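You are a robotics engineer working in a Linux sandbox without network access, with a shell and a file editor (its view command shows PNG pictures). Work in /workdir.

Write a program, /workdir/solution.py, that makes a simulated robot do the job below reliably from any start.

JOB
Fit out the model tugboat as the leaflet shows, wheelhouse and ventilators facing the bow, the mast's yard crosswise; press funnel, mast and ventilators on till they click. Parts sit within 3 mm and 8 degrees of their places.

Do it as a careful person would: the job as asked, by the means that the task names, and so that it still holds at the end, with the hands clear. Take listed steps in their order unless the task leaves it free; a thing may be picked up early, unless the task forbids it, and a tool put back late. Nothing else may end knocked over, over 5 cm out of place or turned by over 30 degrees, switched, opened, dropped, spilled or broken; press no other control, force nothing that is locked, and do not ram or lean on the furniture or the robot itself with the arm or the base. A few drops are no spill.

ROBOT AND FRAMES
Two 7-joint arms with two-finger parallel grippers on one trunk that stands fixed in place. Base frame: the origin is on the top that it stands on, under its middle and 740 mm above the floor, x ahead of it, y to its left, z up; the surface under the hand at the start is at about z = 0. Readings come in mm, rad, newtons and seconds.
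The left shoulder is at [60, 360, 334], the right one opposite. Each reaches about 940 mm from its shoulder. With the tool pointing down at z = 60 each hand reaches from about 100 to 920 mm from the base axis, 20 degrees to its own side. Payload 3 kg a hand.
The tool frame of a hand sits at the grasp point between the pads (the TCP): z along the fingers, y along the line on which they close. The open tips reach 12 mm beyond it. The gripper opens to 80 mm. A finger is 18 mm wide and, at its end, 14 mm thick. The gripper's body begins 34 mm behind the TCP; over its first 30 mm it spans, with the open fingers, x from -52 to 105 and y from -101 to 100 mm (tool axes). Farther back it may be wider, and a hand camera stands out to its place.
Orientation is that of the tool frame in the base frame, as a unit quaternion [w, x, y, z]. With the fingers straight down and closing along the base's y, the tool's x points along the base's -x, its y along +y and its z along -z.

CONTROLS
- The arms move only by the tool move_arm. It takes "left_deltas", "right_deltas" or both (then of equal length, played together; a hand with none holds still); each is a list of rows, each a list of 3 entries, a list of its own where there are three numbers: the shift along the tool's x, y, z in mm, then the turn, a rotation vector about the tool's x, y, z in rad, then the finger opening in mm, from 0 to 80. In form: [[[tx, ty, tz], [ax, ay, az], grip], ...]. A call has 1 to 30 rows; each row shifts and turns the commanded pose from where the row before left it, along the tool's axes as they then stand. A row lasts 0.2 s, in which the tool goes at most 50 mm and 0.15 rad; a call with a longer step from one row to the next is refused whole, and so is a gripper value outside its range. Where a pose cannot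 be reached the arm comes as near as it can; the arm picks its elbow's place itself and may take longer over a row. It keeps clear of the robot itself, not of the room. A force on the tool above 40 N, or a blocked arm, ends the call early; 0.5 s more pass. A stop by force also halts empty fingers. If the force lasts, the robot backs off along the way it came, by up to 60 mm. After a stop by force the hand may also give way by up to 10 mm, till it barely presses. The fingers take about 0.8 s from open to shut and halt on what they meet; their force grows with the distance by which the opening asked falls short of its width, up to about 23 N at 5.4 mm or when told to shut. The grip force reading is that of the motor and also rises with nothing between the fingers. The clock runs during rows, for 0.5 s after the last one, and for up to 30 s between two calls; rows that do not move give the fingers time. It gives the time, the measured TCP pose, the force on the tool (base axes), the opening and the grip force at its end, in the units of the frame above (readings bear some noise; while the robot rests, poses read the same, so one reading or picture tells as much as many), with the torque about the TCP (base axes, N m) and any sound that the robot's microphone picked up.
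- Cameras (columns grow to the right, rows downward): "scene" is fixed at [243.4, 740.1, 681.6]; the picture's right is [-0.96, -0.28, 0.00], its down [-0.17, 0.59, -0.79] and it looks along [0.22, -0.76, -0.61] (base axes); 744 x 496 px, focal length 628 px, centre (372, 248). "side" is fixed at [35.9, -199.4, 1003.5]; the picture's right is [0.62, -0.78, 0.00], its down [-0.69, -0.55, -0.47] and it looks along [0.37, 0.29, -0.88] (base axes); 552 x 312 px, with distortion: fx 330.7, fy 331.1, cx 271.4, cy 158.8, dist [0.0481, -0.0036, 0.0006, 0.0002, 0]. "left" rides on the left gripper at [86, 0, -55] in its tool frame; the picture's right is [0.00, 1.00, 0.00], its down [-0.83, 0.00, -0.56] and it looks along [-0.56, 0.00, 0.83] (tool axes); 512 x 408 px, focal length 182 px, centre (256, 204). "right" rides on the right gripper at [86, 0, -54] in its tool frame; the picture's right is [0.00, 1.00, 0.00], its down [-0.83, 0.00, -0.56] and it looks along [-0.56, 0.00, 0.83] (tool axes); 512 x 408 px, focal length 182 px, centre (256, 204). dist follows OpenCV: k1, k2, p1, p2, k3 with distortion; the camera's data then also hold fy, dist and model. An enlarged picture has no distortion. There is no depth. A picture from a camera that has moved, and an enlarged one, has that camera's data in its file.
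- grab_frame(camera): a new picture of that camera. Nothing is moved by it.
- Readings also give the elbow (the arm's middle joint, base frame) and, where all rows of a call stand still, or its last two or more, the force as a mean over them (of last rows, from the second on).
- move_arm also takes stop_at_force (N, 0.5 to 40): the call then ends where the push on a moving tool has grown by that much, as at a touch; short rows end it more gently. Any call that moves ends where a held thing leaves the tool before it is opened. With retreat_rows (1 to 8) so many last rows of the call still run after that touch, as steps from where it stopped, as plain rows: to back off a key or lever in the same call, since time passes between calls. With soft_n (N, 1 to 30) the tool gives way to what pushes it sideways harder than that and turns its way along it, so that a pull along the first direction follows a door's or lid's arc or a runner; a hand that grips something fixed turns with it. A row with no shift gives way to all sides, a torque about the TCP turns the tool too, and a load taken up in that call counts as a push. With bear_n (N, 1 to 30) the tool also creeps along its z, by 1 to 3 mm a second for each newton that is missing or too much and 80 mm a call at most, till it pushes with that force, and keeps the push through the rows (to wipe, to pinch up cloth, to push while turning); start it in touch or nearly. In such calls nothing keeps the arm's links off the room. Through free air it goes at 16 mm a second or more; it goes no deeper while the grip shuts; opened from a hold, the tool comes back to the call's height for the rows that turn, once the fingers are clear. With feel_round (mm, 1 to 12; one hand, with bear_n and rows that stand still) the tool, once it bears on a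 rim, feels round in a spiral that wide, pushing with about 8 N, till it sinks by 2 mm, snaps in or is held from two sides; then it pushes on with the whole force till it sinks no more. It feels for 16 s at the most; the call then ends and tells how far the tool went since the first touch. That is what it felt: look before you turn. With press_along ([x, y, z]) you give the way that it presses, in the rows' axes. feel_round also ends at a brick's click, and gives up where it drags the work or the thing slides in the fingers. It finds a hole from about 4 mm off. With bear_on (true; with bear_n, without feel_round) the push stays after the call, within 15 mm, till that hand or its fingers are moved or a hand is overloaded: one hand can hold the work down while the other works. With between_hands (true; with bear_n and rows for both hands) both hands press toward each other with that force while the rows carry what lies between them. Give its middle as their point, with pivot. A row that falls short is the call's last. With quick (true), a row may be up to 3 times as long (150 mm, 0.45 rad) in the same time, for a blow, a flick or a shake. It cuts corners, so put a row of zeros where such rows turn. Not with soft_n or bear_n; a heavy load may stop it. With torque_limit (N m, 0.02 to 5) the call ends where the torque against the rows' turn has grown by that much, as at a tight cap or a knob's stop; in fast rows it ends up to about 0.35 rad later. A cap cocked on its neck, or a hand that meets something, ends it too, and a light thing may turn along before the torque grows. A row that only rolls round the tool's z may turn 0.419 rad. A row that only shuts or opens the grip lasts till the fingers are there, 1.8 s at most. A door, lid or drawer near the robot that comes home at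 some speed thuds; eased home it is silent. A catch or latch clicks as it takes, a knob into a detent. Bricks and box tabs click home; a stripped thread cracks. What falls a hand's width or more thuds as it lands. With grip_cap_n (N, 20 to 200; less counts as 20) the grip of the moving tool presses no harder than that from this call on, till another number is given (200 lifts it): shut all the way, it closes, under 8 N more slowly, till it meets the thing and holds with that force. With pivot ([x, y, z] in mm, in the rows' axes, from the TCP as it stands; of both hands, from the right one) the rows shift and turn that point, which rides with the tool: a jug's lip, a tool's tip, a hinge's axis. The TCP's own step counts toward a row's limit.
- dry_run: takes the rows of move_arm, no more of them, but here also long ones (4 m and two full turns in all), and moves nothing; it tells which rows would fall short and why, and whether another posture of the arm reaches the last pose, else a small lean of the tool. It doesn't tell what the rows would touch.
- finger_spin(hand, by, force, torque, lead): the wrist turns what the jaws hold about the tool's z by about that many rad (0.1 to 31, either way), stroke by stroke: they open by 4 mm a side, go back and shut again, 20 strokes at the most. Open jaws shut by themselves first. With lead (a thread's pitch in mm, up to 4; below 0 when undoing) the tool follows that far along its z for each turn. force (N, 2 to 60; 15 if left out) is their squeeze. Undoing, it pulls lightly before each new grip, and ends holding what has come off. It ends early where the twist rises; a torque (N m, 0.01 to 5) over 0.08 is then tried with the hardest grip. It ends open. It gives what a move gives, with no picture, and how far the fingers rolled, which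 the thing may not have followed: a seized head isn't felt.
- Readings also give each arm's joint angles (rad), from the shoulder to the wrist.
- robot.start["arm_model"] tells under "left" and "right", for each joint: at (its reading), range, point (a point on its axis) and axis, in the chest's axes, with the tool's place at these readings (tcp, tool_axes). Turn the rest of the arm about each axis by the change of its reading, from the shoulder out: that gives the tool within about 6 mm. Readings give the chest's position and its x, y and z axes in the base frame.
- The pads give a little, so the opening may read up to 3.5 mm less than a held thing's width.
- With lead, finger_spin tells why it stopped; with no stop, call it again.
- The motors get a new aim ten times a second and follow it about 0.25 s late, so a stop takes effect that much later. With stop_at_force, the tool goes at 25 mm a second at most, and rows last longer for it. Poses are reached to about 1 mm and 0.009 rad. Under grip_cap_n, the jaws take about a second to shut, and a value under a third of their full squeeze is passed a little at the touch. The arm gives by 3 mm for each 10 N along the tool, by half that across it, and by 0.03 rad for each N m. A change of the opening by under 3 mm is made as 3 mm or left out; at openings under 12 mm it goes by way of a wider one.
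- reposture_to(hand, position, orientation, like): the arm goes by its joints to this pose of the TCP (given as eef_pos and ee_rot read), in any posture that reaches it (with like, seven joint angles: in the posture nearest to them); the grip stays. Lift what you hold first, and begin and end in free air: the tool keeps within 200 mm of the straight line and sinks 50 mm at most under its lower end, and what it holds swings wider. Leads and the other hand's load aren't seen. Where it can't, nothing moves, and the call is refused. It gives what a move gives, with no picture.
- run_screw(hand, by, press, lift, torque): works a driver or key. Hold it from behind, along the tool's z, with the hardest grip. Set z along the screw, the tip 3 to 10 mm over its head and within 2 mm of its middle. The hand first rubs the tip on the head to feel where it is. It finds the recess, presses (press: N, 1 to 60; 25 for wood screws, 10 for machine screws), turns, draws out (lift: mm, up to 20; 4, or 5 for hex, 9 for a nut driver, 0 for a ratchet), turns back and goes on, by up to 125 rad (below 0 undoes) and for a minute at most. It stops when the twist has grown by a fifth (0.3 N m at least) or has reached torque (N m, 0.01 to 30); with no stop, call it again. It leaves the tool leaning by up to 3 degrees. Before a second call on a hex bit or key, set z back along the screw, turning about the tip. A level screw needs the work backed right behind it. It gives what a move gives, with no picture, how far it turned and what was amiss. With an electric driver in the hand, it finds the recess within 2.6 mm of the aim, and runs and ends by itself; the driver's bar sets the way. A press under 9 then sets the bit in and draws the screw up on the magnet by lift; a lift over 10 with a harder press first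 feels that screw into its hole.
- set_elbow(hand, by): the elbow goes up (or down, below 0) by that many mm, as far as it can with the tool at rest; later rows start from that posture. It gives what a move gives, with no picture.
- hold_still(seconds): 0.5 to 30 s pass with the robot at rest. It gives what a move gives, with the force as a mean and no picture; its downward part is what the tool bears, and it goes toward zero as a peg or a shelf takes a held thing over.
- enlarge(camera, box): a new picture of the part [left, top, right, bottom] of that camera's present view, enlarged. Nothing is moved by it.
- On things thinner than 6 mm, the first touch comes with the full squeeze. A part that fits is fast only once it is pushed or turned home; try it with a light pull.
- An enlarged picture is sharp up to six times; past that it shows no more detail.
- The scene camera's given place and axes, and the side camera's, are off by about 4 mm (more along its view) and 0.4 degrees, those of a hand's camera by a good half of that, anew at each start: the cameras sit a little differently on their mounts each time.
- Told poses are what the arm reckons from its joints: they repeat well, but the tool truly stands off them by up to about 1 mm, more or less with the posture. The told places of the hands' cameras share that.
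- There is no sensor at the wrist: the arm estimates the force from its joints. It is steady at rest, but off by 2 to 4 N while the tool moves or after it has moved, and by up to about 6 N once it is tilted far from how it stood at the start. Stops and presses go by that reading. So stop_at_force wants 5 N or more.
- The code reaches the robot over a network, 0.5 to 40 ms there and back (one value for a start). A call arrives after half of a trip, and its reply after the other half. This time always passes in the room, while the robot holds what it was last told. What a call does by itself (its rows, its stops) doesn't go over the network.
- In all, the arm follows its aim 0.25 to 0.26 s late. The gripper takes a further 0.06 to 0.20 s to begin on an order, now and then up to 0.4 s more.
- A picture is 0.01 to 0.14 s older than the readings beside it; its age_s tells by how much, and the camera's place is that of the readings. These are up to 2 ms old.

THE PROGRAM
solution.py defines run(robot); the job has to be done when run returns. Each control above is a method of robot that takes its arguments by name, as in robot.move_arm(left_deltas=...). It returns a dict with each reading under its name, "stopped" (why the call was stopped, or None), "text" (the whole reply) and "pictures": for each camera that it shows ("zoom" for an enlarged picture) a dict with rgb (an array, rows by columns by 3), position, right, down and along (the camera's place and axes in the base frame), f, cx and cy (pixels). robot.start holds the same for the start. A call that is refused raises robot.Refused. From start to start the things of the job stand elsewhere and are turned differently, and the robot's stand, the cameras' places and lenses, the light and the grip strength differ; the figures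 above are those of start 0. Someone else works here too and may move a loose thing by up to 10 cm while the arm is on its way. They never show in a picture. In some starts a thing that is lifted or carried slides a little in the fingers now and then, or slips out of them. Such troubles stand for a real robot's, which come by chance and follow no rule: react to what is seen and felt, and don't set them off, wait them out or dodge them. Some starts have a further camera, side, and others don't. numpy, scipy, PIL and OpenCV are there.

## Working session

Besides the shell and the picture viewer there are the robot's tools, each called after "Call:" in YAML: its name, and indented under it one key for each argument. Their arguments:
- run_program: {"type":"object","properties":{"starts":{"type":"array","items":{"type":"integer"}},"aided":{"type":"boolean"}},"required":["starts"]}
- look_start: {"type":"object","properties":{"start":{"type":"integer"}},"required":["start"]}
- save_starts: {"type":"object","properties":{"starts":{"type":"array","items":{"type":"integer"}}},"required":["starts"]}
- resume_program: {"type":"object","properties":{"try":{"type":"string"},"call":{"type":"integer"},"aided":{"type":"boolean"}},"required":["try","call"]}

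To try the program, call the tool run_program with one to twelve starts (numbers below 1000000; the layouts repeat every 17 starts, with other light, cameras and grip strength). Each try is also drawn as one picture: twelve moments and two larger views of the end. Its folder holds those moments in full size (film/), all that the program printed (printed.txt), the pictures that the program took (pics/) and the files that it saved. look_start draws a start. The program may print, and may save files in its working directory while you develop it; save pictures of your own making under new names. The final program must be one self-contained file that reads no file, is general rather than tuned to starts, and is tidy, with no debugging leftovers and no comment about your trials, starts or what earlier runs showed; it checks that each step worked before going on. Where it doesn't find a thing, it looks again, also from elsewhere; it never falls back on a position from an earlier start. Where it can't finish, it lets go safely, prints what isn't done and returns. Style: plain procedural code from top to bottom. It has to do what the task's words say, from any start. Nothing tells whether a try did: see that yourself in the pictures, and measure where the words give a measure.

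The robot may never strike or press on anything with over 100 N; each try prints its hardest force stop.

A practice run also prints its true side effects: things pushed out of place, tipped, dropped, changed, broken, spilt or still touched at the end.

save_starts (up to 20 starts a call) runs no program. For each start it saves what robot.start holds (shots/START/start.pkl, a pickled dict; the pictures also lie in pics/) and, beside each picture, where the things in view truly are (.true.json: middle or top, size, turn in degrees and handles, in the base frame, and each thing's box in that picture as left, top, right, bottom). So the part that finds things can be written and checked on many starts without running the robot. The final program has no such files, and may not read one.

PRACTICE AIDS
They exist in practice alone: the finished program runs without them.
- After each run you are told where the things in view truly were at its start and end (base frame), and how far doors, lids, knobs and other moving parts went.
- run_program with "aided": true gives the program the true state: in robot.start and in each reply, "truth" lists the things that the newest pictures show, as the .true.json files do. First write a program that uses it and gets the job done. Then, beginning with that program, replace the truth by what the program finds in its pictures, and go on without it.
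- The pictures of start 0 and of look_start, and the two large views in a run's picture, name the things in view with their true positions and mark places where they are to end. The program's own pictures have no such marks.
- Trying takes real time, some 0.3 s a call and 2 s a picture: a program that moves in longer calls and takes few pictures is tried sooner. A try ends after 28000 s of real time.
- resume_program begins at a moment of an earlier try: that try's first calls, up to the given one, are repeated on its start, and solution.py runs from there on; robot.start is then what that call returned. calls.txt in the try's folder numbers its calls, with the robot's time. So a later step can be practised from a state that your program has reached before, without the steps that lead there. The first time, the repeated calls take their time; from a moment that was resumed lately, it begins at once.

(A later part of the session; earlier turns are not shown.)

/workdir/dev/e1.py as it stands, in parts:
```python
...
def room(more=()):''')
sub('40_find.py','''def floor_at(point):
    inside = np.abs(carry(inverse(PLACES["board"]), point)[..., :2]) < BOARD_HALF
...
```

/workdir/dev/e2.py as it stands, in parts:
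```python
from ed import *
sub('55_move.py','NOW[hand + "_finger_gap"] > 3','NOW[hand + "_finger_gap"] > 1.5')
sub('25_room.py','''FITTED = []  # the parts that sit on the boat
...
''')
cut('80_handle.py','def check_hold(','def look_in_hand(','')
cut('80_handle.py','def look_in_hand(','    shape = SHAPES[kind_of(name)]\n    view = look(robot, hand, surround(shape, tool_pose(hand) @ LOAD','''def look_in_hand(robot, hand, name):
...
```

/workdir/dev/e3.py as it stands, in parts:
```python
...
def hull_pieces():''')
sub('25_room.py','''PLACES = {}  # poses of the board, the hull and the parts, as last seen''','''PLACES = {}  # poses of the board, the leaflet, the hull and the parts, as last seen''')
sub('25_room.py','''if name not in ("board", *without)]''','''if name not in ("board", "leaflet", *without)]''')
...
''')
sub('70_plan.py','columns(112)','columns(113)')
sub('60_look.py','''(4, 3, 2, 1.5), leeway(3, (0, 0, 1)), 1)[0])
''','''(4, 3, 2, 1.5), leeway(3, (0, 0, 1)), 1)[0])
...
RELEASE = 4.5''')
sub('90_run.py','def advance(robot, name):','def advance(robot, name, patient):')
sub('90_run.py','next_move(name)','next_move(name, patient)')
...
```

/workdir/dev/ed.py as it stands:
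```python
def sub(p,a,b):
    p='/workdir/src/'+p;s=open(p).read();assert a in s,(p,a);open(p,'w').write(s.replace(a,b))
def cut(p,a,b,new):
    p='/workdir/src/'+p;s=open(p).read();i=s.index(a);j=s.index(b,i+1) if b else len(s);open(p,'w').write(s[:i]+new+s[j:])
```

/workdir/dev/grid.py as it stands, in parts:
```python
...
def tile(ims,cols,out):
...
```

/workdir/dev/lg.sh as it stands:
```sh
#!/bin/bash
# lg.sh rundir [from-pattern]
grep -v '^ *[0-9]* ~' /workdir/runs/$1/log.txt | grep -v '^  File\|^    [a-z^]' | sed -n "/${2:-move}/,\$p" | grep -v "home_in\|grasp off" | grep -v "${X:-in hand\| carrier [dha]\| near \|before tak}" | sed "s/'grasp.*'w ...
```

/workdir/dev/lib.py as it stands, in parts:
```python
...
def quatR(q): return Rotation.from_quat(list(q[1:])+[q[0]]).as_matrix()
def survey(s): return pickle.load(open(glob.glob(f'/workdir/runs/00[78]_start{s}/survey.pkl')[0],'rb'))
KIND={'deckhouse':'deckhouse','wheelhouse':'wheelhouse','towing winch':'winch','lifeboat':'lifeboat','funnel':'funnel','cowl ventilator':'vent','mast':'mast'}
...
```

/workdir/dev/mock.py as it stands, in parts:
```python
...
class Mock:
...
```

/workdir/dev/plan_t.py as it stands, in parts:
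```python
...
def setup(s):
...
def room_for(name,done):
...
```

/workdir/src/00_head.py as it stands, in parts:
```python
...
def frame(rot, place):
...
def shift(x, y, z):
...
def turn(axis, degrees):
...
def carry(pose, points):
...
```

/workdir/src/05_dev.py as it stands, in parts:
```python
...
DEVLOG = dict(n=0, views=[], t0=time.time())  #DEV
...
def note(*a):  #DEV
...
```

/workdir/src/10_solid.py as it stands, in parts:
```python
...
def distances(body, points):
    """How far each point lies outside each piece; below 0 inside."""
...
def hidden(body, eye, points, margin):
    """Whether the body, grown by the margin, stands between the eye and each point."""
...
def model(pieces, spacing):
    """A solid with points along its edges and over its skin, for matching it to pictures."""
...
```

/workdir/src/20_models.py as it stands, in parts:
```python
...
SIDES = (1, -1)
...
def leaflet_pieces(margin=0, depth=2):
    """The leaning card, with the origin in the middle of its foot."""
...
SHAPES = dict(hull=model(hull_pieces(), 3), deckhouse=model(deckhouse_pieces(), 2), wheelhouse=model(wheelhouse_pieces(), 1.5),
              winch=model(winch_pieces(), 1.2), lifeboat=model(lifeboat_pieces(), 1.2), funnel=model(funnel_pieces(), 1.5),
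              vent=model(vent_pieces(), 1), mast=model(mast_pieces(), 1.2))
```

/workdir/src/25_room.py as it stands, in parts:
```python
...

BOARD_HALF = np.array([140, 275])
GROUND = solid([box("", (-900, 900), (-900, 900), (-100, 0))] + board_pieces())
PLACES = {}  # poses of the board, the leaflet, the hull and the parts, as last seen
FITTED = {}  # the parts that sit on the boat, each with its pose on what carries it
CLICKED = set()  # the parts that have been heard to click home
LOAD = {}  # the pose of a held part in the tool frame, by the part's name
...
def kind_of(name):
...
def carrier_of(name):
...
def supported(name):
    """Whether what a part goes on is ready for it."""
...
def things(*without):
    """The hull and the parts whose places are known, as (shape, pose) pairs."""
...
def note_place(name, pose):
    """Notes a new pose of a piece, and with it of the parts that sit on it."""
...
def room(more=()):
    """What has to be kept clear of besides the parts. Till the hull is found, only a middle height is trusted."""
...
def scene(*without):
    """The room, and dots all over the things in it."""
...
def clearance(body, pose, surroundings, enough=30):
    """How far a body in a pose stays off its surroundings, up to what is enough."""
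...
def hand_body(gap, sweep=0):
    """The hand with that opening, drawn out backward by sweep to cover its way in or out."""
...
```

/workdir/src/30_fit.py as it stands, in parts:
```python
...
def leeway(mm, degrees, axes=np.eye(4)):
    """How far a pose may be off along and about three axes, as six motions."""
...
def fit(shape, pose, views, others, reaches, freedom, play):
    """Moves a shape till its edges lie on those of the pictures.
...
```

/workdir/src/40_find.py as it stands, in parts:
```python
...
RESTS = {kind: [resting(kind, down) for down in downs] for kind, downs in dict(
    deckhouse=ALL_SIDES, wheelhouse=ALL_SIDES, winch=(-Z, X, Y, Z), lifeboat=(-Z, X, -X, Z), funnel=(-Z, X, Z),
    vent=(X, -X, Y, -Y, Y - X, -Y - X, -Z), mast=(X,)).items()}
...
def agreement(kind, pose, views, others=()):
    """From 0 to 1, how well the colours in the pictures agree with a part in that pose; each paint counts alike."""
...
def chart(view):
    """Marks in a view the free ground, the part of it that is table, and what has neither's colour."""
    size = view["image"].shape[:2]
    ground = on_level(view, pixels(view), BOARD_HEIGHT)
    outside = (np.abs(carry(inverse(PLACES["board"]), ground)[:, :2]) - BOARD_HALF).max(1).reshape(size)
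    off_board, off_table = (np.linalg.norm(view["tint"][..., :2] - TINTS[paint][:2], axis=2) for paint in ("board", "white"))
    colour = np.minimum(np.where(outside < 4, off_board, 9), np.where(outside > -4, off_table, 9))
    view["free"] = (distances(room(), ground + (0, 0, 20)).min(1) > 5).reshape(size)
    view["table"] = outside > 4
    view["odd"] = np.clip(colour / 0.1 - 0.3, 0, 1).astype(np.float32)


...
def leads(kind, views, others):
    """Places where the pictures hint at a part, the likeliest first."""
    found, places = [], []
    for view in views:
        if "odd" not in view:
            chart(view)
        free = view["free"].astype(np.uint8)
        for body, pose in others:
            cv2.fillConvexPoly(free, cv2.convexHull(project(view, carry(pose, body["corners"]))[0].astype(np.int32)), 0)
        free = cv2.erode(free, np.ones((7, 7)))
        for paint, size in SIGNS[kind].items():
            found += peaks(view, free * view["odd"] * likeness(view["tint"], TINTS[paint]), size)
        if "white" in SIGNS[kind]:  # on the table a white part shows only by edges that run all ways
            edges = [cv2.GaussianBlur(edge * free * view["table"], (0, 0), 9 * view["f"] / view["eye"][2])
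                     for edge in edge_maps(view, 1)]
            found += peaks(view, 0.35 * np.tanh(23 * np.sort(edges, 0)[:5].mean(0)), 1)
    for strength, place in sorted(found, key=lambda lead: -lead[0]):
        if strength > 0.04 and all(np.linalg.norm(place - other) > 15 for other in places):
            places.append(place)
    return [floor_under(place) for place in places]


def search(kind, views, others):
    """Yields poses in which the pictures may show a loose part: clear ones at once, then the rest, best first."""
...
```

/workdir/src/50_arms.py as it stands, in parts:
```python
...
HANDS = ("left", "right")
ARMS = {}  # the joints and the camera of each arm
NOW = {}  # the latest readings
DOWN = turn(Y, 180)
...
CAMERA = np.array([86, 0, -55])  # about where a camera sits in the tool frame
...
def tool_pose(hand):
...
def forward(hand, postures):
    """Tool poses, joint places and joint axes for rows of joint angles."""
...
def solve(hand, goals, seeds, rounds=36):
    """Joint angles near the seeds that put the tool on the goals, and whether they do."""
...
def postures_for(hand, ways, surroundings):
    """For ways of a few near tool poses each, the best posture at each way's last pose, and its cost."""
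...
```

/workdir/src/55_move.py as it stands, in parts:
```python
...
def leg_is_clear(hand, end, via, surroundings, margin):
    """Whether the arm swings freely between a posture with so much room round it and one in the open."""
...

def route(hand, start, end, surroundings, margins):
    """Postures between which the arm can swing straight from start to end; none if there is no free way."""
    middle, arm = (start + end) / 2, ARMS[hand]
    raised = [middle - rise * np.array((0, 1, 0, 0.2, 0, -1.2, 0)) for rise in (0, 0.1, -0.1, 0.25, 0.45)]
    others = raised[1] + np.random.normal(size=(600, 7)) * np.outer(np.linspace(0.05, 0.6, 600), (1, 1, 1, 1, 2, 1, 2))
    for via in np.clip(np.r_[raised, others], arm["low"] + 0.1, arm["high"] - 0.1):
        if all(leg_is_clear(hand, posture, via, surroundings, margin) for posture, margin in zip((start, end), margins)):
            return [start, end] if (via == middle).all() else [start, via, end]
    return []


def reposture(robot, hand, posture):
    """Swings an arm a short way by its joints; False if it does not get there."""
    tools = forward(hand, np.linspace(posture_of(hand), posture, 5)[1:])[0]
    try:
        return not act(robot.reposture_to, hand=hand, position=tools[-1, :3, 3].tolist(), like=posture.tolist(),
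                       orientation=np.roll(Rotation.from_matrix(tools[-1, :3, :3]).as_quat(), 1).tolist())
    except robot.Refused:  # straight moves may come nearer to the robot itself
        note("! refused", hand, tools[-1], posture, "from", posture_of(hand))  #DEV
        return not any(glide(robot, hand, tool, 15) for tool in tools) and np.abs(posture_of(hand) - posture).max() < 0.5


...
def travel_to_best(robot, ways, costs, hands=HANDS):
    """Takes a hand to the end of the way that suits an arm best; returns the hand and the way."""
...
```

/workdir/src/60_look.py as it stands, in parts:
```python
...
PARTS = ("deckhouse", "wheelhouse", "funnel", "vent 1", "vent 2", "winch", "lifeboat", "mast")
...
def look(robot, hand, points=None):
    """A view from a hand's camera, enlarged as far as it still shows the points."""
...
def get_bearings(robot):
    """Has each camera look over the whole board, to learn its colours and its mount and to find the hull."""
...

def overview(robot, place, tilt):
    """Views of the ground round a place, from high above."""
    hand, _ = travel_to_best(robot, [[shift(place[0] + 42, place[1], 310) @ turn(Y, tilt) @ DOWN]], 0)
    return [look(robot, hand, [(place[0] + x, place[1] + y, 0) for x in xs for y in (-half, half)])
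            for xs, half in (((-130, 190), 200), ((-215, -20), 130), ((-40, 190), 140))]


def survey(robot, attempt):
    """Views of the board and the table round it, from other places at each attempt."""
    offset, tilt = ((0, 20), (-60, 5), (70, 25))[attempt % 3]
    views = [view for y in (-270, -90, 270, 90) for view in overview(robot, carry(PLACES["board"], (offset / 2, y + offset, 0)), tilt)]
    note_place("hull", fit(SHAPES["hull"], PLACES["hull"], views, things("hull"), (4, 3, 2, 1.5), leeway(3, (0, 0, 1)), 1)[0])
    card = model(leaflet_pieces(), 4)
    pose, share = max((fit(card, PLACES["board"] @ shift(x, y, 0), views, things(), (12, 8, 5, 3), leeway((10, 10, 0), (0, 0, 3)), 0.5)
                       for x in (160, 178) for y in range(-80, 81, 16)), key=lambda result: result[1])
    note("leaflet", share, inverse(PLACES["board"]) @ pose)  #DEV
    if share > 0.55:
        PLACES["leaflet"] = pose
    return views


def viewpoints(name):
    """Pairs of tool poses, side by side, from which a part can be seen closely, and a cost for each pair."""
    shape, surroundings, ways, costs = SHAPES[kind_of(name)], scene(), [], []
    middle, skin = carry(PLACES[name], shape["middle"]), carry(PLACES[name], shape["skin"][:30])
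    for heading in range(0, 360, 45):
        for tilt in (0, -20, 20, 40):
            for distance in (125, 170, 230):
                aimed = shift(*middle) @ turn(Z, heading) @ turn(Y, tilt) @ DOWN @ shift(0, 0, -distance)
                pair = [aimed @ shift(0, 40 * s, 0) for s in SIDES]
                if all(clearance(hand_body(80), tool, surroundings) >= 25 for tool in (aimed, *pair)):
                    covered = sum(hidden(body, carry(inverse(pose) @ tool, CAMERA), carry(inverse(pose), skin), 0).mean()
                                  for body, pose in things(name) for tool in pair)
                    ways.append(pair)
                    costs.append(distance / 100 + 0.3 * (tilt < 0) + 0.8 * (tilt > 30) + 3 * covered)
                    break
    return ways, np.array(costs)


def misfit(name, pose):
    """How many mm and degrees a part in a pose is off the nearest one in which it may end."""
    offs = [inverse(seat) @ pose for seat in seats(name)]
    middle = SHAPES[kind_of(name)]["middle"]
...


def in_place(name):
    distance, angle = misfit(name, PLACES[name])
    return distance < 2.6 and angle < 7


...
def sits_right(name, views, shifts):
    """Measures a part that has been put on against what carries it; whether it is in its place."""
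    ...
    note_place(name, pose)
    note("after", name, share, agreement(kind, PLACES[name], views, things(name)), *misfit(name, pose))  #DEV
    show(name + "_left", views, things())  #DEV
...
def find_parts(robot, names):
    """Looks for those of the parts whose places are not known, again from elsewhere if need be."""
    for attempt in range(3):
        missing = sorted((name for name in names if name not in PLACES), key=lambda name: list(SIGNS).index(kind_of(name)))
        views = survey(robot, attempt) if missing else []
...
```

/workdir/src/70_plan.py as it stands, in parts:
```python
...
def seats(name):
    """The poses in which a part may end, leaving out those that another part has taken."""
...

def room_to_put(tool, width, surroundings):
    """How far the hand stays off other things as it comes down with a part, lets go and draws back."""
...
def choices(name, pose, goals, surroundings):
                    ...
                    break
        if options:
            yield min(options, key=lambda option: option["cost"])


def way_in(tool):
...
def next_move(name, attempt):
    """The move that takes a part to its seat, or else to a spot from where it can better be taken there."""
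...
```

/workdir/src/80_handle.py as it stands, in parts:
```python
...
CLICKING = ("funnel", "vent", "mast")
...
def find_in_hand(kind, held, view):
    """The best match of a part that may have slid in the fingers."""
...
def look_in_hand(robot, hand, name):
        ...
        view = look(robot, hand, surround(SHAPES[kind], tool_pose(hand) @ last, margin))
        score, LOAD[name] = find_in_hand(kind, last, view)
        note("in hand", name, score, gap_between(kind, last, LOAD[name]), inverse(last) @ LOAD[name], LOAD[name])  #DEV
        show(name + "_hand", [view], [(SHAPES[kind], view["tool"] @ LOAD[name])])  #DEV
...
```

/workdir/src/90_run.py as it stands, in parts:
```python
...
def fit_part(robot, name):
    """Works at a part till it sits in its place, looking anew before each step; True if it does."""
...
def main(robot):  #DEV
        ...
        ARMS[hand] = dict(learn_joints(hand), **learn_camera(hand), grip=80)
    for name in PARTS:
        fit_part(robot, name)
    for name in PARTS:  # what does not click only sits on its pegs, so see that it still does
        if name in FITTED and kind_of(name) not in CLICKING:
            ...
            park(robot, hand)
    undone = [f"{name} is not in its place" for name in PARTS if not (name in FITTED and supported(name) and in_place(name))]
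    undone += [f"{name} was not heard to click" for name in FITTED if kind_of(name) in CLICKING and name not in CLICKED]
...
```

View /tmp/m.png

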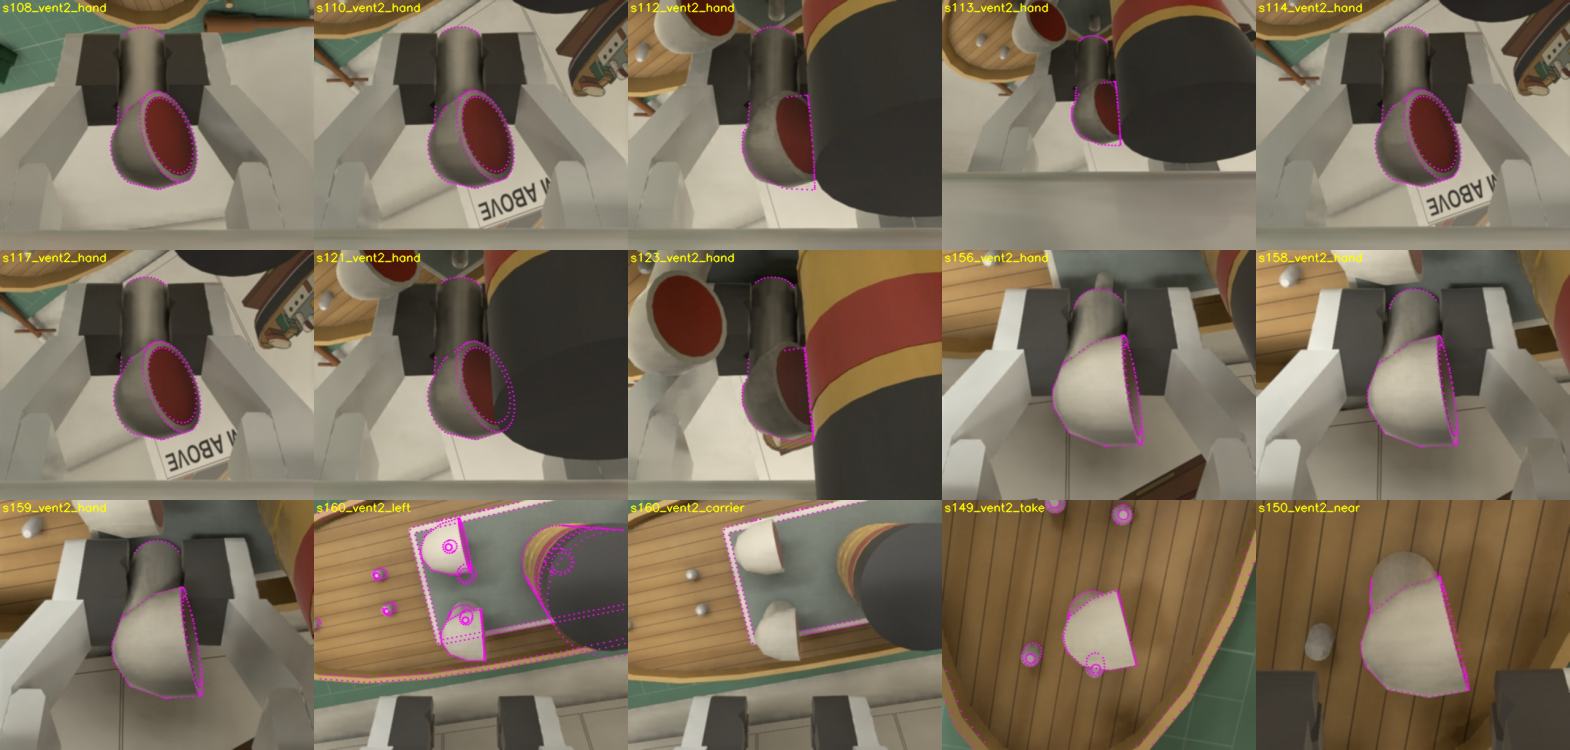

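```bash
cd /workdir/runs; for k in deckhouse wheelhouse funnel vent winch lifeboat mast; do echo -n "$k: "; grep -h " after $k" 022_start{1,6,7,10,13}/log.txt | awk '{printf "%.2f/%.1f/%.1f  ", $(NF-3), $(NF-1), $NF}'; echo; done; grep -h " pressed " 022_start{1,6,7,10,13}/log.txt | grep -c True; cd ../dev; X="zzz" W=140 ./lg.sh 022_start1 "left the fingers" | grep -v " carrier\|before tak\| near \|leaflet" | awk 'NR>5 && NR<=48'
```

```text
deckhouse: 0.73/0.2/0.5  0.84/0.5/0.3  0.86/0.5/0.8  0.83/0.5/0.2  0.81/0.5/0.2  0.84/0.2/0.2  0.87/0.2/0.5  0.84/0.3/0.3  0.81/0.1/0.7  0.82/0.4/0.4  
wheelhouse: 0.70/1.7/1.5  0.72/1.1/1.6  0.60/1.7/1.4  0.76/1.3/1.2  0.77/1.2/1.3  0.74/0.8/1.2  0.79/1.3/1.1  0.80/1.4/1.3  0.67/1.5/0.3  0.75/0.9/1.1  
funnel: 0.82/1.1/0.5  0.81/1.0/1.0  0.81/1.0/0.6  0.87/0.8/0.5  0.81/1.0/0.5  
vent: 0.76/0.6/1.4  0.88/0.5/0.5  0.81/0.3/0.2  0.83/3.6/8.4  0.84/0.8/6.5  0.81/0.2/0.6  0.80/0.2/0.8  0.76/0.3/0.8  0.79/0.3/0.6  
winch: 0.77/1.0/0.3  0.68/2.5/2.0  0.78/0.8/1.0  0.73/1.1/0.4  0.80/0.8/1.0  0.70/1.2/0.8  0.74/1.1/0.9  0.73/1.1/0.3  
lifeboat: 0.94/0.6/0.6  0.86/0.8/0.6  0.97/0.3/1.0  0.94/0.3/0.1  0.94/0.6/1.1  0.97/0.6/1.3  0.91/0.8/0.4  0.96/0.5/2.1  
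mast: 0.82/0.7/1.2  0.74/0.6/0.4  0.79/0.9/1.4  0.80/0.9/1.4  0.69/1.0/1.2  
17
 705 ! mov r t481.7 [408.9 -71.1 107.3|-75.3 -76.8 -65.0] F [2.1 0.  1.1] g 16.50 {stop_at_force: 6} touch
 727 inspect vent 1 0.74 [403.1 -59.4 74.8|0.2 0.1 -87.1]
 730 move vent 1 {cost: 0.92, w: 13, o: 27, : right, final: True}
 762 in hand vent 1 0.75 2.22 [0.3 -0.5 0.9|-1.6 -2.2 5.7] [-2.0 0.5 15.5|176.2 14.1 13.9]
 784 in hand vent 1 0.73 0.35 [-0.1 0.1 0.1|0.5 0.4 0.7] [-2.1 0.5 15.4|176.8 13.1 14.4]
 793 in hand vent 1 0.38 0.49 [0.4 0.0 0.0|-0.0 -0.7 -1.0] [-1.7 0.5 15.5|176.6 14.6 13.3]
 797 in hand vent 1 0.36 0.38 [0.3 -0.0 0.0|-0.2 -0.4 -0.8] [-1.4 0.6 15.5|176.2 15.8 12.6]
 800 in hand vent 1 0.37 0.19 [0.2 -0.0 -0.1|-0.1 -0.4 -0.1] [-1.2 0.6 15.5|176.2 15.9 12.0]
 808 in hand vent 1 0.72 0.77 [-0.6 -0.1 -0.1|0.1 0.9 1.8] [-1.8 0.6 15.5|176.5 13.2 13.5]
 824 in hand vent 1 0.73 0.18 [-0.1 0.1 0.0|0.3 0.2 0.3] [-1.9 0.5 15.5|176.9 12.8 13.8]
 834 in hand vent 1 0.33 0.72 [0.6 0.0 -0.1|-0.2 -1.1 -1.7] [-1.4 0.6 15.6|176.4 15.4 12.0]
 839 in hand vent 1 0.33 0.47 [0.4 -0.1 0.1|-0.4 -0.4 -0.8] [-1.0 0.8 15.6|175.9 16.5 11.4]
 843 in hand vent 1 0.34 0.17 [0.1 0.0 -0.0|-0.0 -0.1 -0.5] [-0.9 0.8 15.6|175.7 17.2 11.2]
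 852 in hand vent 1 0.73 1.09 [-0.9 -0.1 -0.0|0.4 1.2 2.6] [-1.7 0.6 15.5|176.6 13.4 13.1]
 869 in hand vent 1 0.73 0.17 [-0.1 -0.1 -0.0|0.0 -0.0 0.5] [-1.8 0.7 15.6|176.7 12.7 13.1]
 877 in hand vent 1 0.41 1.20 [1.0 0.1 -0.4|0.4 -2.5 -0.5] [-0.9 0.7 16.2|177.2 13.4 9.1]
 881 in hand vent 1 0.42 0.27 [0.1 0.1 -0.2|0.3 -0.5 -0.1] [-0.8 0.7 16.3|177.4 13.6 8.4]
 886 in hand vent 1 0.43 0.17 [0.0 0.1 0.1|0.2 0.1 0.1] [-0.8 0.5 16.2|177.6 13.5 8.5]
 894 in hand vent 1 0.73 1.18 [-0.8 -0.7 0.4|-1.5 2.1 0.6] [-1.6 1.0 15.7|176.2 12.5 11.9]
 910 in hand vent 1 0.74 0.30 [-0.1 0.2 0.1|0.5 0.3 0.1] [-1.7 0.8 15.7|176.7 12.5 12.3]
 918 in hand vent 1 0.41 1.03 [0.9 0.2 -0.3|0.6 -2.1 -0.6] [-0.8 0.7 16.1|177.2 13.4 8.9]
 923 in hand vent 1 0.41 0.27 [0.2 0.1 -0.1|0.3 -0.5 0.2] [-0.6 0.7 16.2|177.6 13.1 8.1]
 927 in hand vent 1 0.41 0.15 [-0.1 0.0 0.0|-0.1 0.1 -0.5] [-0.7 0.6 16.2|177.4 13.8 8.3]
 934 in hand vent 1 0.75 1.18 [-0.8 -0.6 0.4|-1.2 2.1 0.8] [-1.5 1.0 15.7|176.3 12.5 11.8]
 934 SETBACK vent 1 it does not go on
 950 in hand vent 1 0.76 0.98 [-0.5 0.7 0.4|1.3 1.3 0.0] [-1.8 0.3 15.3|177.5 12.7 13.7]
 957 ! mov r t637.6 [402.8 -59.6 90.8|135.1 -110.8 11.0] F [-0.2  0.1 -3.5] g 12.10 {stop_at_force: 6} touch
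 969 inspect vent 1 0.70 [403.6 -60.7 75.5|-0.7 -0.1 -86.0]
 975 move vent 1 {cost: 1.17, w: 13, o: 27, : left, final: True}
1010 in hand vent 1 0.78 2.26 [-0.9 0.0 1.4|-0.7 0.2 -5.7] [-2.8 0.2 14.3|-178.5 14.6 -16.7]
1035 in hand vent 1 0.72 0.38 [-0.0 0.1 -0.0|0.7 -0.1 1.2] [-2.8 0.1 14.3|-177.6 16.3 -16.5]
1042 in hand vent 1 0.74 0.25 [0.2 0.2 -0.0|0.4 -0.3 0.4] [-2.7 -0.1 14.4|-177.1 16.8 -16.0]
1051 ! mov l t705.6 [425.6 2.2 117.0|-133.8 -110.8 -12.6] F [0.4 0.2 1.7] g 12.10 {stop_at_force: 8} touch
1051 down [-0.06 -0.32  0.66]
1052 in hand vent 1 0.73 0.17 [-0.1 -0.1 0.0|-0.2 0.3 -0.1] [-2.8 0.0 14.3|-177.4 16.6 -16.4]
1065 ! mov l t712.6 [425.9 2.2 115.6|-133.7 -110.7 -12.6] F [-3.9  5.  18.7] g 12.10 {bear_n: 19}  heard: snap
1068 in hand vent 1 0.72 0.04 [-0.0 0.0 -0.0|0.0 -0.0 0.0] [-2.8 0.0 14.3|-177.3 16.7 -16.3]
1068 pressed True [-0.36 -0.22  0.46] [-0.4 0.2 0.5|-0.4 0.4 -0.0]
1075 after vent 1 0.76 0.49 0.57 1.41
1085 inspect vent 2 0.77 [418.8 300.8 17.0|-11.5 89.1 11.6]
1086 move vent 2 {cost: 2.30, w: 13, o: 27, : left, final: True}
1107 in hand vent 2 0.72 1.16 [0.3 -0.2 -0.5|-0.9 -2.0 0.4] [-9.8 0.2 11.9|149.0 -1.4 100.2]
1128 in hand vent 2 0.84 0.29 [0.1 0.1 -0.2|0.4 -0.0 -0.0] [-10.0 0.1 12.0|149.3 -1.0 100.3]
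```

```bash
cd /workdir/dev; cat > slides.py <<'E'
import re,sys,glob,numpy as np
from scipy.spatial.transform import Rotation as R
np.set_printoptions(precision=1,suppress=True,linewidth=200)
def P(s):
    a,b=s.split('|');return np.array(a.split(),float),R.from_rotvec(np.array(b.split(),float),degrees=True)
for pre in sys.argv[1:]:
  for d in sorted(glob.glob('../runs/%s_start*'%pre)):
    out=[];n=0
    for l in open(d+'/log.txt'):
        m=re.search(r' (mov|rep) . t([\d.]+) \[([^\]]+)\]',l)
        if m: T=P(m[3]);t=float(m[2])
        if 'grasp off' in l: t0=t;n+=1;last=None
        m=re.search(r'in hand ([a-z]+).* ([\d.]+) ([\d.]+) \[([^\]]+)\] \[([^\]]+)\]',l)
        if m:
            p,r=P(m[5]);dp,dr=P(m[4]);r0=r*dr.inv();p0=p-r0.apply(dp)
            if float(m[2])>0.68 and float(m[3])>3.2 and (last is None or last>0.66):
                w=r*r0.inv();move=p-w.apply(p0)  # motion of the point at the TCP
                out.append('  #%d %s +%.0fs tool%s down%s rot%s'%(n,m[1][:5],t-t0,move,T[1].inv().apply([0,0,-1]),w.as_rotvec(degrees=True)))
            last=float(m[2])
        if 'left the tool' in l: out.append('  #%d OUT +%.0fs'%(n,t-t0))
    if out: print(d[8:],n);print('\n'.join(out[:9]))
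E
python3 slides.py 020 022
```

```text
020_start12 14
  #12 OUT +7s
022_start1 18
  #4 OUT +10s
  #9 OUT +8s
  #11 winch +4s tool[-2.  -0.1  5.3] down[ 0. -0.  1.] rot[ 0.3 18.3 -0.8]
  #13 winch +4s tool[-1.9  0.4  0.6] down[ 0.6 -0.   0.8] rot[3.4 1.  5. ]
  #14 OUT +13s
  #17 mast +13s tool[-0.6 -0.4  4.2] down[-0.  0.  1.] rot[-2.9  5.6  0.4]
022_start10 21
  #4 OUT +5s
  #5 OUT +4s
  #7 vent +3s tool[-0.5 -1.2  0.5] down[0.3 0.  0.9] rot[ 4.7  9.4 -0.3]
  #15 OUT +3s
  #16 OUT +6s
022_start11 11
  #3 funne +4s tool[ 0.9 -0.1  4.7] down[0.3 0.  0.9] rot[-3.2  1.2  0.6]
  #5 vent +4s tool[-2.6 -0.6  2.3] down[0.6 0.1 0.8] rot[-6.  -0.7  1.8]
  #6 vent +4s tool[-1.3 -4.3  2.8] down[0.6 0.1 0.8] rot[-23.1  -1.2   7.9]
  #7 vent +4s tool[ 0.3 -0.3 -0.3] down[0.1 0.  1. ] rot[-0.8 -5.9 -2.4]
022_start13 11
  #6 OUT +8s
022_start6 11
  #10 OUT +9s
022_start7 10
  #9 mast +4s tool[ 0.2 -0.4  0.4] down[-0.1 -0.   1. ] rot[-1.  -2.  -0.3]
  #10 mast +16s tool[ 0.3 -0.6 -0.6] down[-1.  -0.   0.2] rot[-4.7 -2.8  0.6]
```

```bash
cd /workdir; sed -n 28,52p src/10_solid.py; for s in 13 6 10; do d=runs/022_start$s; n=$(grep -n "left the tool" $d/calls.txt | head -1); echo "$s $n" | cut -c1-200; done; head -3 runs/022_start13/calls.txt | cut -c1-200; python3 dev/m.py 2 330 start0/pics/000_scene.png start0/pics/000_side.png
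```

```text
def distances(body, points):
    """How far each point lies outside each piece; below 0 inside."""
    return np.maximum.reduceat(points @ body["planes"][:, :3].T + body["planes"][:, 3], body["first"], axis=1)


def hidden(body, eye, points, margin):
    """Whether the body, grown by the margin, stands between the eye and each point."""
    normals, rays = body["planes"][:, :3], points - eye
    slope = rays @ normals.T
    cut = (margin - normals @ eye - body["planes"][:, 3]) / np.where(np.abs(slope) < 1e-9, 1e-9, slope)
    enter = np.maximum.reduceat(np.where(slope < 0, cut, 0), body["first"], axis=1)
    leave = np.minimum.reduceat(np.where(slope < 0, 9, cut), body["first"], axis=1)
    return ((enter < leave) & (enter < 1 - 0.4 / np.linalg.norm(rays, axis=1, keepdims=True))).any(1)


def edge_points(a, b, spacing):
    count = max(1, round(np.linalg.norm(b - a) / spacing))
    return a + np.outer((np.arange(count) + 0.5) / count, b - a), np.linalg.norm(b - a) / count


def model(pieces, spacing):
    """A solid with points along its edges and over its skin, for matching it to pictures."""
    body, edges, skin = solid(pieces), [], []
    dice = np.random.default_rng(0)
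    for index, (paint, points) in enumerate(pieces):
13 
6 
10 
1 1.1 s move_arm
2 2.7 s reposture_to
3 3.9 s reposture_to
```

View /tmp/m.png

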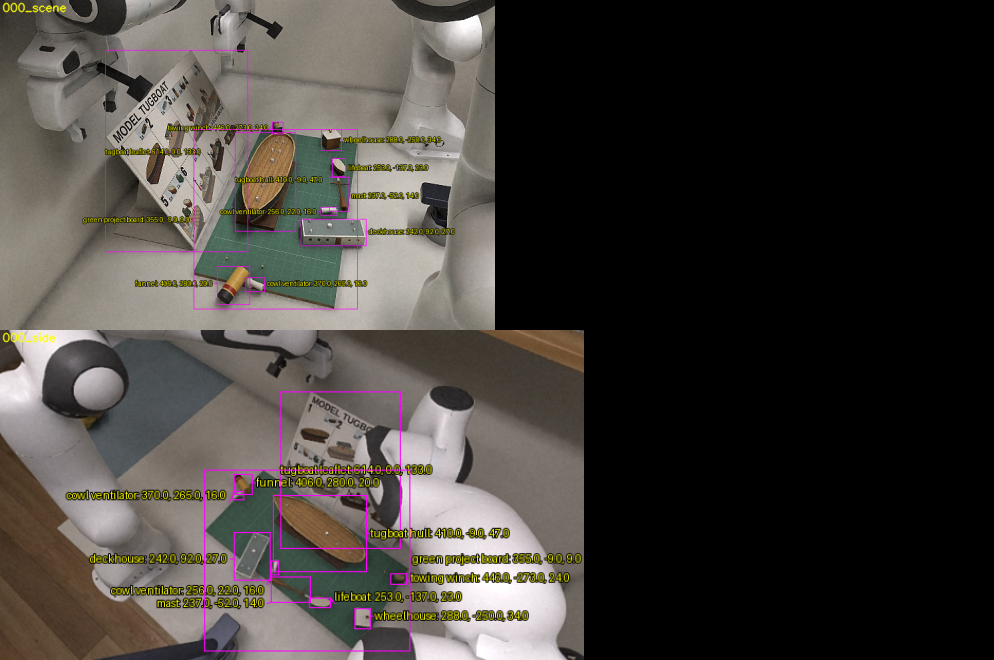

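```bash
cd /workdir/dev; python3 - <<'E'
from ed import *
cut('60_look.py','def overview(','def misfit(','''def overview(robot, place, tilt):
    """Views of the ground round a place, from high above; none if no arm gets there."""
    ways = [[shift(*place) @ turn(Z, heading) @ shift(42, 0, 310) @ turn(Y, tilt) @ DOWN] for heading in (0, 60, -60, 120, -120)]
    with suppress(Setback):
        hand, (tool,) = travel_to_best(robot, ways, np.array((0, 6, 6, 7, 7)))
        ground = tool @ DOWN @ turn(Y, -tilt) @ shift(-42, 0, -310)
        return [look(robot, hand, carry(ground, [(x, y, 0) for x in xs for y in (-half, half)]))
                for xs, half in (((-130, 190), 200), ((-215, -20), 130), ((-40, 190), 140))]
    return []


def survey(robot, attempt):
    """Views of the board or, at odd attempts, of the table farther out, from other places each time."""
    offset, tilt = ((0, 20), (-60, 5), (70, 25))[attempt // 2]
    if attempt % 2:
        places = [(-225, -110), (-225, 110), (-20, 450), (225, 390), (225, -390), (-20, -450)]
        return [view for x, y in places for view in overview(robot, carry(PLACES["board"], (x, y - offset * y / 600, 0)), tilt)]
    views = [view for y in (-270, -90, 270, 90) for view in overview(robot, carry(PLACES["board"], (offset / 2, y + offset, 0)), tilt)]
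    note_place("hull", fit(SHAPES["hull"], PLACES["hull"], views, things("hull"), (4, 3, 2, 1.5), leeway(3, (0, 0, 1)), 1)[0])
    card = model(leaflet_pieces(), 4)
    pose, share = max((fit(card, PLACES["board"] @ shift(x, y, 0), views, things(), (12, 8, 5, 3), leeway((10, 10, 0), (0, 0, 3)), 0.5)
                       for x in (160, 178) for y in range(-80, 81, 16)), key=lambda result: result[1])
    note("leaflet", share, inverse(PLACES["board"]) @ pose)  #DEV
    if share > 0.55:
        PLACES["leaflet"] = pose
    return views


def covered(kind, pose, tool, others):
    """For each of the others, how much of a part it hides from the camera of a hand."""
    eye, skin = carry(tool, CAMERA), carry(pose, SHAPES[kind]["skin"][:40])
    return np.array([hidden(body, carry(inverse(place), eye), carry(inverse(place), skin), 0).mean() for body, place in others])


def viewpoints(name):
    """Pairs of tool poses, side by side, from which a part can be seen closely, and a cost for each pair."""
    kind, surroundings, ways, costs = kind_of(name), scene(), [], []
    middle, others = carry(PLACES[name], SHAPES[kind]["middle"]), things(name) + [(room(), np.eye(4))]
    for heading in range(0, 360, 45):
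        for tilt in (0, -20, 20, 40):
            for distance in (125, 170, 230):
                aimed = shift(*middle) @ turn(Z, heading) @ turn(Y, tilt) @ DOWN @ shift(0, 0, -distance)
                pair = [aimed @ shift(0, 40 * s, 0) for s in SIDES]
                if all(clearance(hand_body(80), tool, surroundings) >= 25 for tool in (aimed, *pair)):
                    ways.append(pair)
                    costs.append(distance / 100 + 0.3 * (tilt < 0) + 0.8 * (tilt > 30)
                                 + 3 * sum(covered(kind, PLACES[name], tool, others).sum() for tool in pair))
                    break
    return ways, np.array(costs)


''')
sub('60_look.py','''def in_place(name):
    distance, angle = misfit(name, PLACES[name])
    return distance < 2.6 and angle < 7''','''def in_place(name, mm=2.6, degrees=5):
    distance, angle = misfit(name, PLACES[name])
    return distance < mm and angle < degrees''')
sub('60_look.py','''    for attempt in range(3):
        missing''','''    for attempt in range(6):
        missing''')
sub('60_look.py','''agreement(kind, PLACES[name], views, things(name)), *misfit(name, pose))''','''agreement(kind, PLACES[name], views, things(name)), *misfit(name, pose), min((inverse(s) @ pose for s in seats(name)), key=lambda o: np.abs(o - np.eye(4)).sum(), default=None))''')
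sub('90_run.py','supported(name) and in_place(name))]','supported(name) and in_place(name, 3, 8))]')
sub('80_handle.py','''        score, LOAD[name] = find_in_hand(kind, last, view)
''','''        shares = covered(kind, view["tool"] @ last, view["tool"], things(name))
        view["hands"] += [other for other, share in zip(things(name), shares) if share]
        score, LOAD[name] = find_in_hand(kind, last, view)
''')
sub('70_plan.py','''        if options:
            yield min(options, key=lambda option: option["cost"])
''','''        if options:
            move = min(options, key=lambda option: option["cost"])
            yield dict(move, cost=move["cost"] + blindness(name, goal, goal @ move["grasp"]))
''')
sub('70_plan.py','''def room_to_put(''','''def blindness(name, goal, tool):
    """A cost for other things that come between the camera and a held part as it nears its goal."""
    return sum(6 * covered(kind_of(name), shift(0, 0, rise) @ goal, shift(0, 0, rise) @ tool, things(name)).sum() for rise in (2, 18))


def room_to_put(''')
sub('40_find.py','''    view["free"] = (distances(room(), ground + (0, 0, 20)).min(1) > 5).reshape(size)
''','''    coarse = ground.reshape(*size, 3)[2::4, 2::4]
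    on_table = (np.abs(carry(inverse(PLACES["board"]), coarse)[..., :2]) < TABLE_HALF).all(2)
    free = on_table & ~hidden(room(), view["eye"], coarse.reshape(-1, 3) + (0, 0, 20), 2).reshape(on_table.shape)
    view["free"] = cv2.resize(free.astype(np.uint8), size[::-1])
''')
sub('40_find.py','''free = view["free"].astype(np.uint8)''','''free = view["free"].copy()''')
sub('25_room.py','BOARD_HALF = np.array([140, 275])','BOARD_HALF, TABLE_HALF = np.array([140, 275]), np.array([395, 625])')
sub('90_run.py','''    for name in PARTS:
        fit_part(robot, name)
''','''    if NOW["time"] > 5: resume_hook(robot)  #DEV
    for name in PARTS:
        if name in FITTED: continue  #DEV
        fit_part(robot, name)
        if DEVLOG.get("only"): return  #DEV
''')
E
cat >> ../src/05_dev.py <<'E'
def resume_hook(robot):  #DEV
    state = pickle.load(open("/workdir/dev/resume.pkl", "rb"))  #DEV
    state = state[min(state, key=lambda t: abs(t - NOW["time"]))]  #DEV
    PLACES.update(state["places"]); DEVLOG["only"] = state.get("only")  #DEV
    for n in state["fitted"]:  #DEV
        FITTED[n] = inverse(PLACES[carrier_of(n)]) @ PLACES[n]  #DEV
        if kind_of(n) in CLICKING: CLICKED.add(n)  #DEV
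    for hand in HANDS: ARMS[hand]["grip"] = NOW[hand + "_finger_gap"]  #DEV
    get_bearings(robot)  #DEV
E
cat > mkres.py <<'E'
# mkres.py RUN T lostname fitted,names [only] : state for resume_program; prints call number
from lib import *
import re
run,t,lost,fitted=sys.argv[1],float(sys.argv[2]),sys.argv[3].split(','),sys.argv[4].split(',')
d='/workdir/runs/'+run;calls=[l.split() for l in open(d+'/calls.txt')]
c=min(calls,key=lambda c:abs(float(c[1])-t));n=sum(x[3]=='enlarge' for x in calls if int(x[0])<=int(c[0]))
P=pickle.load(open(f'{d}/v{n:03d}.pkl','rb'))['places']
for l in lost: P.pop(l,None)
try: S=pickle.load(open('resume.pkl','rb'))
except: S={}
S[float(c[1])]=dict(places=P,fitted=[f for f in fitted if f],only=len(sys.argv)>5);pickle.dump(S,open('resume.pkl','wb'));print(c,n,{k:v[:3,3].round().tolist() for k,v in P.items() if k in fitted})
E
cd ..; ./build.sh; cd dev; python3 lint.py | grep -v "unused local"; grep -c enlarge ../runs/022_start13/calls.txt; ls ../runs/022_start13/v*.pkl | wc -l
python3 mkres.py 022_start13 649.0 "vent 2" "deckhouse,wheelhouse,funnel,vent 1" only;python3 mkres.py 022_start10 360.9 "vent 1" "deckhouse,wheelhouse,funnel" only; python3 mkres.py 022_start6 996.7 "lifeboat" "deckhouse,wheelhouse,funnel,vent 1,vent 2,winch" only
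```

```text
1920 solution.py
unused {'resting', 'run'}
229
229
['407', '649.0', 's', 'reposture_to'] 101 {'deckhouse': [410.0, 2.0, 76.0], 'wheelhouse': [410.0, 45.0, 101.0], 'funnel': [410.0, -7.0, 103.0], 'vent 1': [424.0, -48.0, 102.0]}
['267', '360.9', 's', 'move_arm'] 80 {'deckhouse': [410.0, 1.0, 76.0], 'wheelhouse': [410.0, 44.0, 100.0], 'funnel': [410.0, -7.0, 102.0]}
['658', '996.7', 's', 'reposture_to'] 183 {'deckhouse': [410.0, 6.0, 77.0], 'wheelhouse': [411.0, 49.0, 101.0], 'funnel': [410.0, -2.0, 103.0], 'vent 1': [394.0, -42.0, 103.0], 'vent 2': [424.0, -42.0, 104.0], 'winch': [410.0, -82.0, 76.0]}
```

```bash
cd /workdir/dev; export OMP_NUM_THREADS=1 OPENBLAS_NUM_THREADS=1; cat > ring_t.py <<'E'
from mock import *
import builtins
def ring(s):
    setup(s);R=Mock();out=[]
    for h in HANDS: ARMS[h]['grip']=80
    g=globals();t=time.time()
    import lib
    lib.look=lambda robot,hand,pts:(hand,tool_pose(hand))
    lib.calllog=lambda a:None
    for att in (1,3,5):
        V=lib.survey(R,att)[::3];out.append(' '.join('%s%.0f'%(h[0],np.degrees(np.arctan2(-T[0,1],T[1,1]))) for h,T in V))
    return f'{s} {out} calls {R.n} t {R.t:.0f} cpu {time.time()-t:.0f}'
def spot(a):
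    s,name,x,y,r,hd=a
    setup(s)
    for n in PARTS:
        if n in('deckhouse','wheelhouse','funnel'): PLACES[n]=seats(n)[0]
    PLACES[name]=shift(x,y,0)@turn(Z,hd)@RESTS[kind_of(name)][r];t=time.time()
    if clearance(SHAPES[kind_of(name)],shift(0,0,2)@PLACES[name],scene(name))<-3: return f'{a} inside'
    W,C=viewpoints(name);v=min((postures_for(h,W,scene())[1]+C).min() for h in HANDS) if W else np.inf
    m=next_move(name,0);txt='%s%.0f%s'%(m['hand'][0],m['cost'],m['final']) if m else room_for(name,[])
    return f'{a} view {v:.1f} {txt} {time.time()-t:.0f}s'
if __name__=='__main__':
    if sys.argv[1]=='ring':
        for r in Pool(2).imap(ring,[0,1,7,9]): print(r,flush=True)
    else:
        A=[(13,'vent 1',66,3,2,106),(13,'vent 1',66,3,3,106),(13,'vent 1',66,3,0,16),(6,'lifeboat',59,-51,1,199),(6,'lifeboat',59,-51,2,199),(10,'vent 1',640,327,2,301),(10,'vent 1',640,327,3,301),
           (10,'vent 1',20,150,2,30),(10,'vent 1',-20,-150,2,130),(10,'vent 1',120,240,2,30),(10,'vent 1',170,-330,2,80),(10,'vent 1',700,-400,2,30),(10,'vent 1',560,-200,2,200),(10,'vent 1',300,560,2,200),(10,'vent 1',300,-590,2,200),(10,'vent 1',725,300,2,200)]
        for r in Pool(2).imap(spot,A): print(r,flush=True)
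E
timeout 250 python3 ring_t.py ring; timeout 320 python3 ring_t.py spot
```

```text
(13, 'vent 1', 66, 3, 2, 106) inside
(13, 'vent 1', 66, 3, 3, 106) inside
(13, 'vent 1', 66, 3, 0, 16) inside
(6, 'lifeboat', 59, -51, 1, 199) inside
(6, 'lifeboat', 59, -51, 2, 199) view 1.9  STUCK 6s
(10, 'vent 1', 640, 327, 2, 301) view 2.4 l3False 12s
(10, 'vent 1', 640, 327, 3, 301) view 2.4  push30 21s
(10, 'vent 1', 20, 150, 2, 30) view 3.2  STUCK 28s
(10, 'vent 1', -20, -150, 2, 130) view inf  push25 26s
(10, 'vent 1', 120, 240, 2, 30) view 2.5  STUCK 11s
(10, 'vent 1', 170, -330, 2, 80) view 3.0  STUCK 2s
(10, 'vent 1', 700, -400, 2, 30) view 2.6  push40 17s
(10, 'vent 1', 560, -200, 2, 200) inside
(10, 'vent 1', 300, 560, 2, 200) view 1.3 l7False 35s
(10, 'vent 1', 300, -590, 2, 200) view 2.6  push40 21s
(10, 'vent 1', 725, 300, 2, 200) insidemultiprocessing.pool.RemoteTraceback: 
"""
Traceback (most recent call last):
  File "/workdir/dev/ring_t.py", line 11, in ring
    V=lib.survey(R,att)[::3];out.append(' '.join('%s%.0f'%(h[0],np.degrees(np.arctan2(-T[0,1],T[1,1]))) for h,T in V))
      ~~~~~~~~~~^^^^^^^
TypeError: survey() takes 1 positional argument but 2 were given
"""

The above exception was the direct cause of the following exception:

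Traceback (most recent call last):
  File "/workdir/dev/ring_t.py", line 25, in <module>
    for r in Pool(2).imap(ring,[0,1,7,9]): print(r,flush=True)
             ~~~~~~~~~~~~^^^^^^^^^^^^^^^^
TypeError: survey() takes 1 positional argument but 2 were given
```

```bash
cd /workdir/dev; cat > land.py <<'E'
import re,sys,glob,numpy as np
np.set_printoptions(precision=0,suppress=True)
for pre in sys.argv[1:]:
  for d in sorted(glob.glob('../runs/%s_start*'%pre)):
    L=open(d+'/log.txt').read().splitlines();prev=None
    for i,l in enumerate(L):
        if ' move ' in l: name=l.split(' move ')[1].split(' {')[0]
        m=re.search(r' (mov|rep) . t([\d.]+) \[([-\d. ]+)\|',l)
        if m and 'left the tool' in l:
            p=np.array(m[3].split(),float);to='?'
            for k in L[i:]:
                q=re.search(r'inspect '+name+r' ([\d.]+) \[([-\d. ]+)\|',k)
                if q and float(q[1])>0.56: to=np.array(q[2].split(),float);break
            print(d[8:],name,m[1],prev,'->',p,'lands',to)
        if m: prev=np.array(m[3].split(),float)
E
python3 land.py 019 020 021 022
```

```text
020_start12 mast rep [  80. -177.  123.] -> [162. -95. 198.] lands [  98. -137.    8.]
021_start1 vent 2 rep [295. 209. 146.] -> [258. 141. 122.] lands [215. 169.   6.]
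021_start1 vent 2 mov [200. 169.  76.] -> [200. 169. 106.] lands [188. 172.   6.]
021_start6 vent 2 rep [260.  -0. 136.] -> [264.   2. 154.] lands [244. -14.  15.]
021_start6 lifeboat rep [226. -96. 179.] -> [236. -60. 152.] lands [135.  30.   8.]
021_start7 vent 2 rep [285. -18. 178.] -> [279. -59. 240.] lands [256.  80.  15.]
021_start7 winch rep [308. -78. 249.] -> [285.  10. 162.] lands [278.  22.  26.]
022_start1 vent 1 rep [266. 138. 122.] -> [251. 108. 119.] lands [246. 132.  16.]
022_start1 winch rep [ 512. -228.  133.] -> [ 495. -175.  216.] lands [ 426. -176.   28.]
022_start1 winch mov [232.  61. 128.] -> [232.  60.  84.] lands [234.  65.   9.]
022_start10 vent 1 mov [477. 241.  84.] -> [478. 241. 115.] lands ?
022_start10 vent 2 mov [301. 260.  25.] -> [301. 260.  85.] lands [213. 322.   6.]
022_start10 winch mov [266.  68.  26.] -> [265.  67.  77.] lands [286.  79.  21.]
022_start10 winch mov [265.  68.  84.] -> [265.  68. 113.] lands [186.  33.  12.]
022_start13 vent 2 rep [173.  48. 119.] -> [169.  36. 185.] lands ?
022_start6 lifeboat rep [200. -48. 172.] -> [204. -30. 177.] lands ?
```

```bash
cd /workdir/dev; export OMP_NUM_THREADS=1 OPENBLAS_NUM_THREADS=1; python3 - <<'E'
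from ed import *
cut('55_move.py','def route(','def reposture(','''def route(hand, start, end, surroundings, margins):
    """Postures between which the arm can swing straight from start to end; none if there is no free way."""
    middle, arm = (start + end) / 2, ARMS[hand]
    vias = [middle - rise * np.array((0, 1, 0, 0.2, 0, -1.2, 0)) for rise in (0, 0.1, -0.1, 0.25, 0.45)]
    vias += list(vias[1] + np.random.normal(size=(600, 7)) * np.outer(np.linspace(0.05, 0.6, 600), (1, 1, 1, 1, 2, 1, 2)))
    if LOAD:  # a part is carried low over the board, not over the bare table
        first, midway, last = forward(hand, np.array([start, middle, end]))[0]
        place = np.maximum((first + last)[:3, 3] / 2, (PLACES["board"][0, 3] - 45, -np.inf, 0))
        tools = np.array([frame(midway[:3, :3], place + rise * Z) for rise in range(0, 100, 20)])
        vias[:0] = solve(hand, tools, np.tile(middle, (len(tools), 1)), 14)[0]
    for via in np.clip(vias, arm["low"] + 0.1, arm["high"] - 0.1):
        if all(leg_is_clear(hand, posture, via, surroundings, margin) for posture, margin in zip((start, end), margins)):
            return [start, end] if np.abs(via - middle).max() < 0.05 else [start, via, end]
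    return []


''')
E
sed -i 's/^def survey(s)/survey_real=survey\ndef survey(s)/' lib.py; sed -i 's/lib.survey(R,att)/lib.survey_real(R,att)/' ring_t.py;  timeout 250 python3 ring_t.py ring
```

```text
0 ['l0 r0 l0 l-60 r-60 r-0', 'l0 r-0 l-0 l-0 r0 r-0', 'l0 r0 l-0 l-60 r60 r0'] calls 124 t 164 cpu 4
1 ['l0 l0 l0 l-60 r60 r0', 'l-0 l-0 l0 l0 r0 r0', 'r0 l0 l0 l-60 r60 r0'] calls 94 t 126 cpu 3
7 ['r0 r-0 l-0 l-60 r-60 r0', 'r-0 r-0 l-0 l-0 r0 r0', 'r0 r-0 l0 l-60 r-60 r-0'] calls 109 t 148 cpu 5
9 ['r0 r-0 l0 l-60 r-60 r-0', 'r0 l0 l0 l-0 r-0 r0', 'r-0 r0 l-0 l-60 r60 r0'] calls 95 t 126 cpu 3
```

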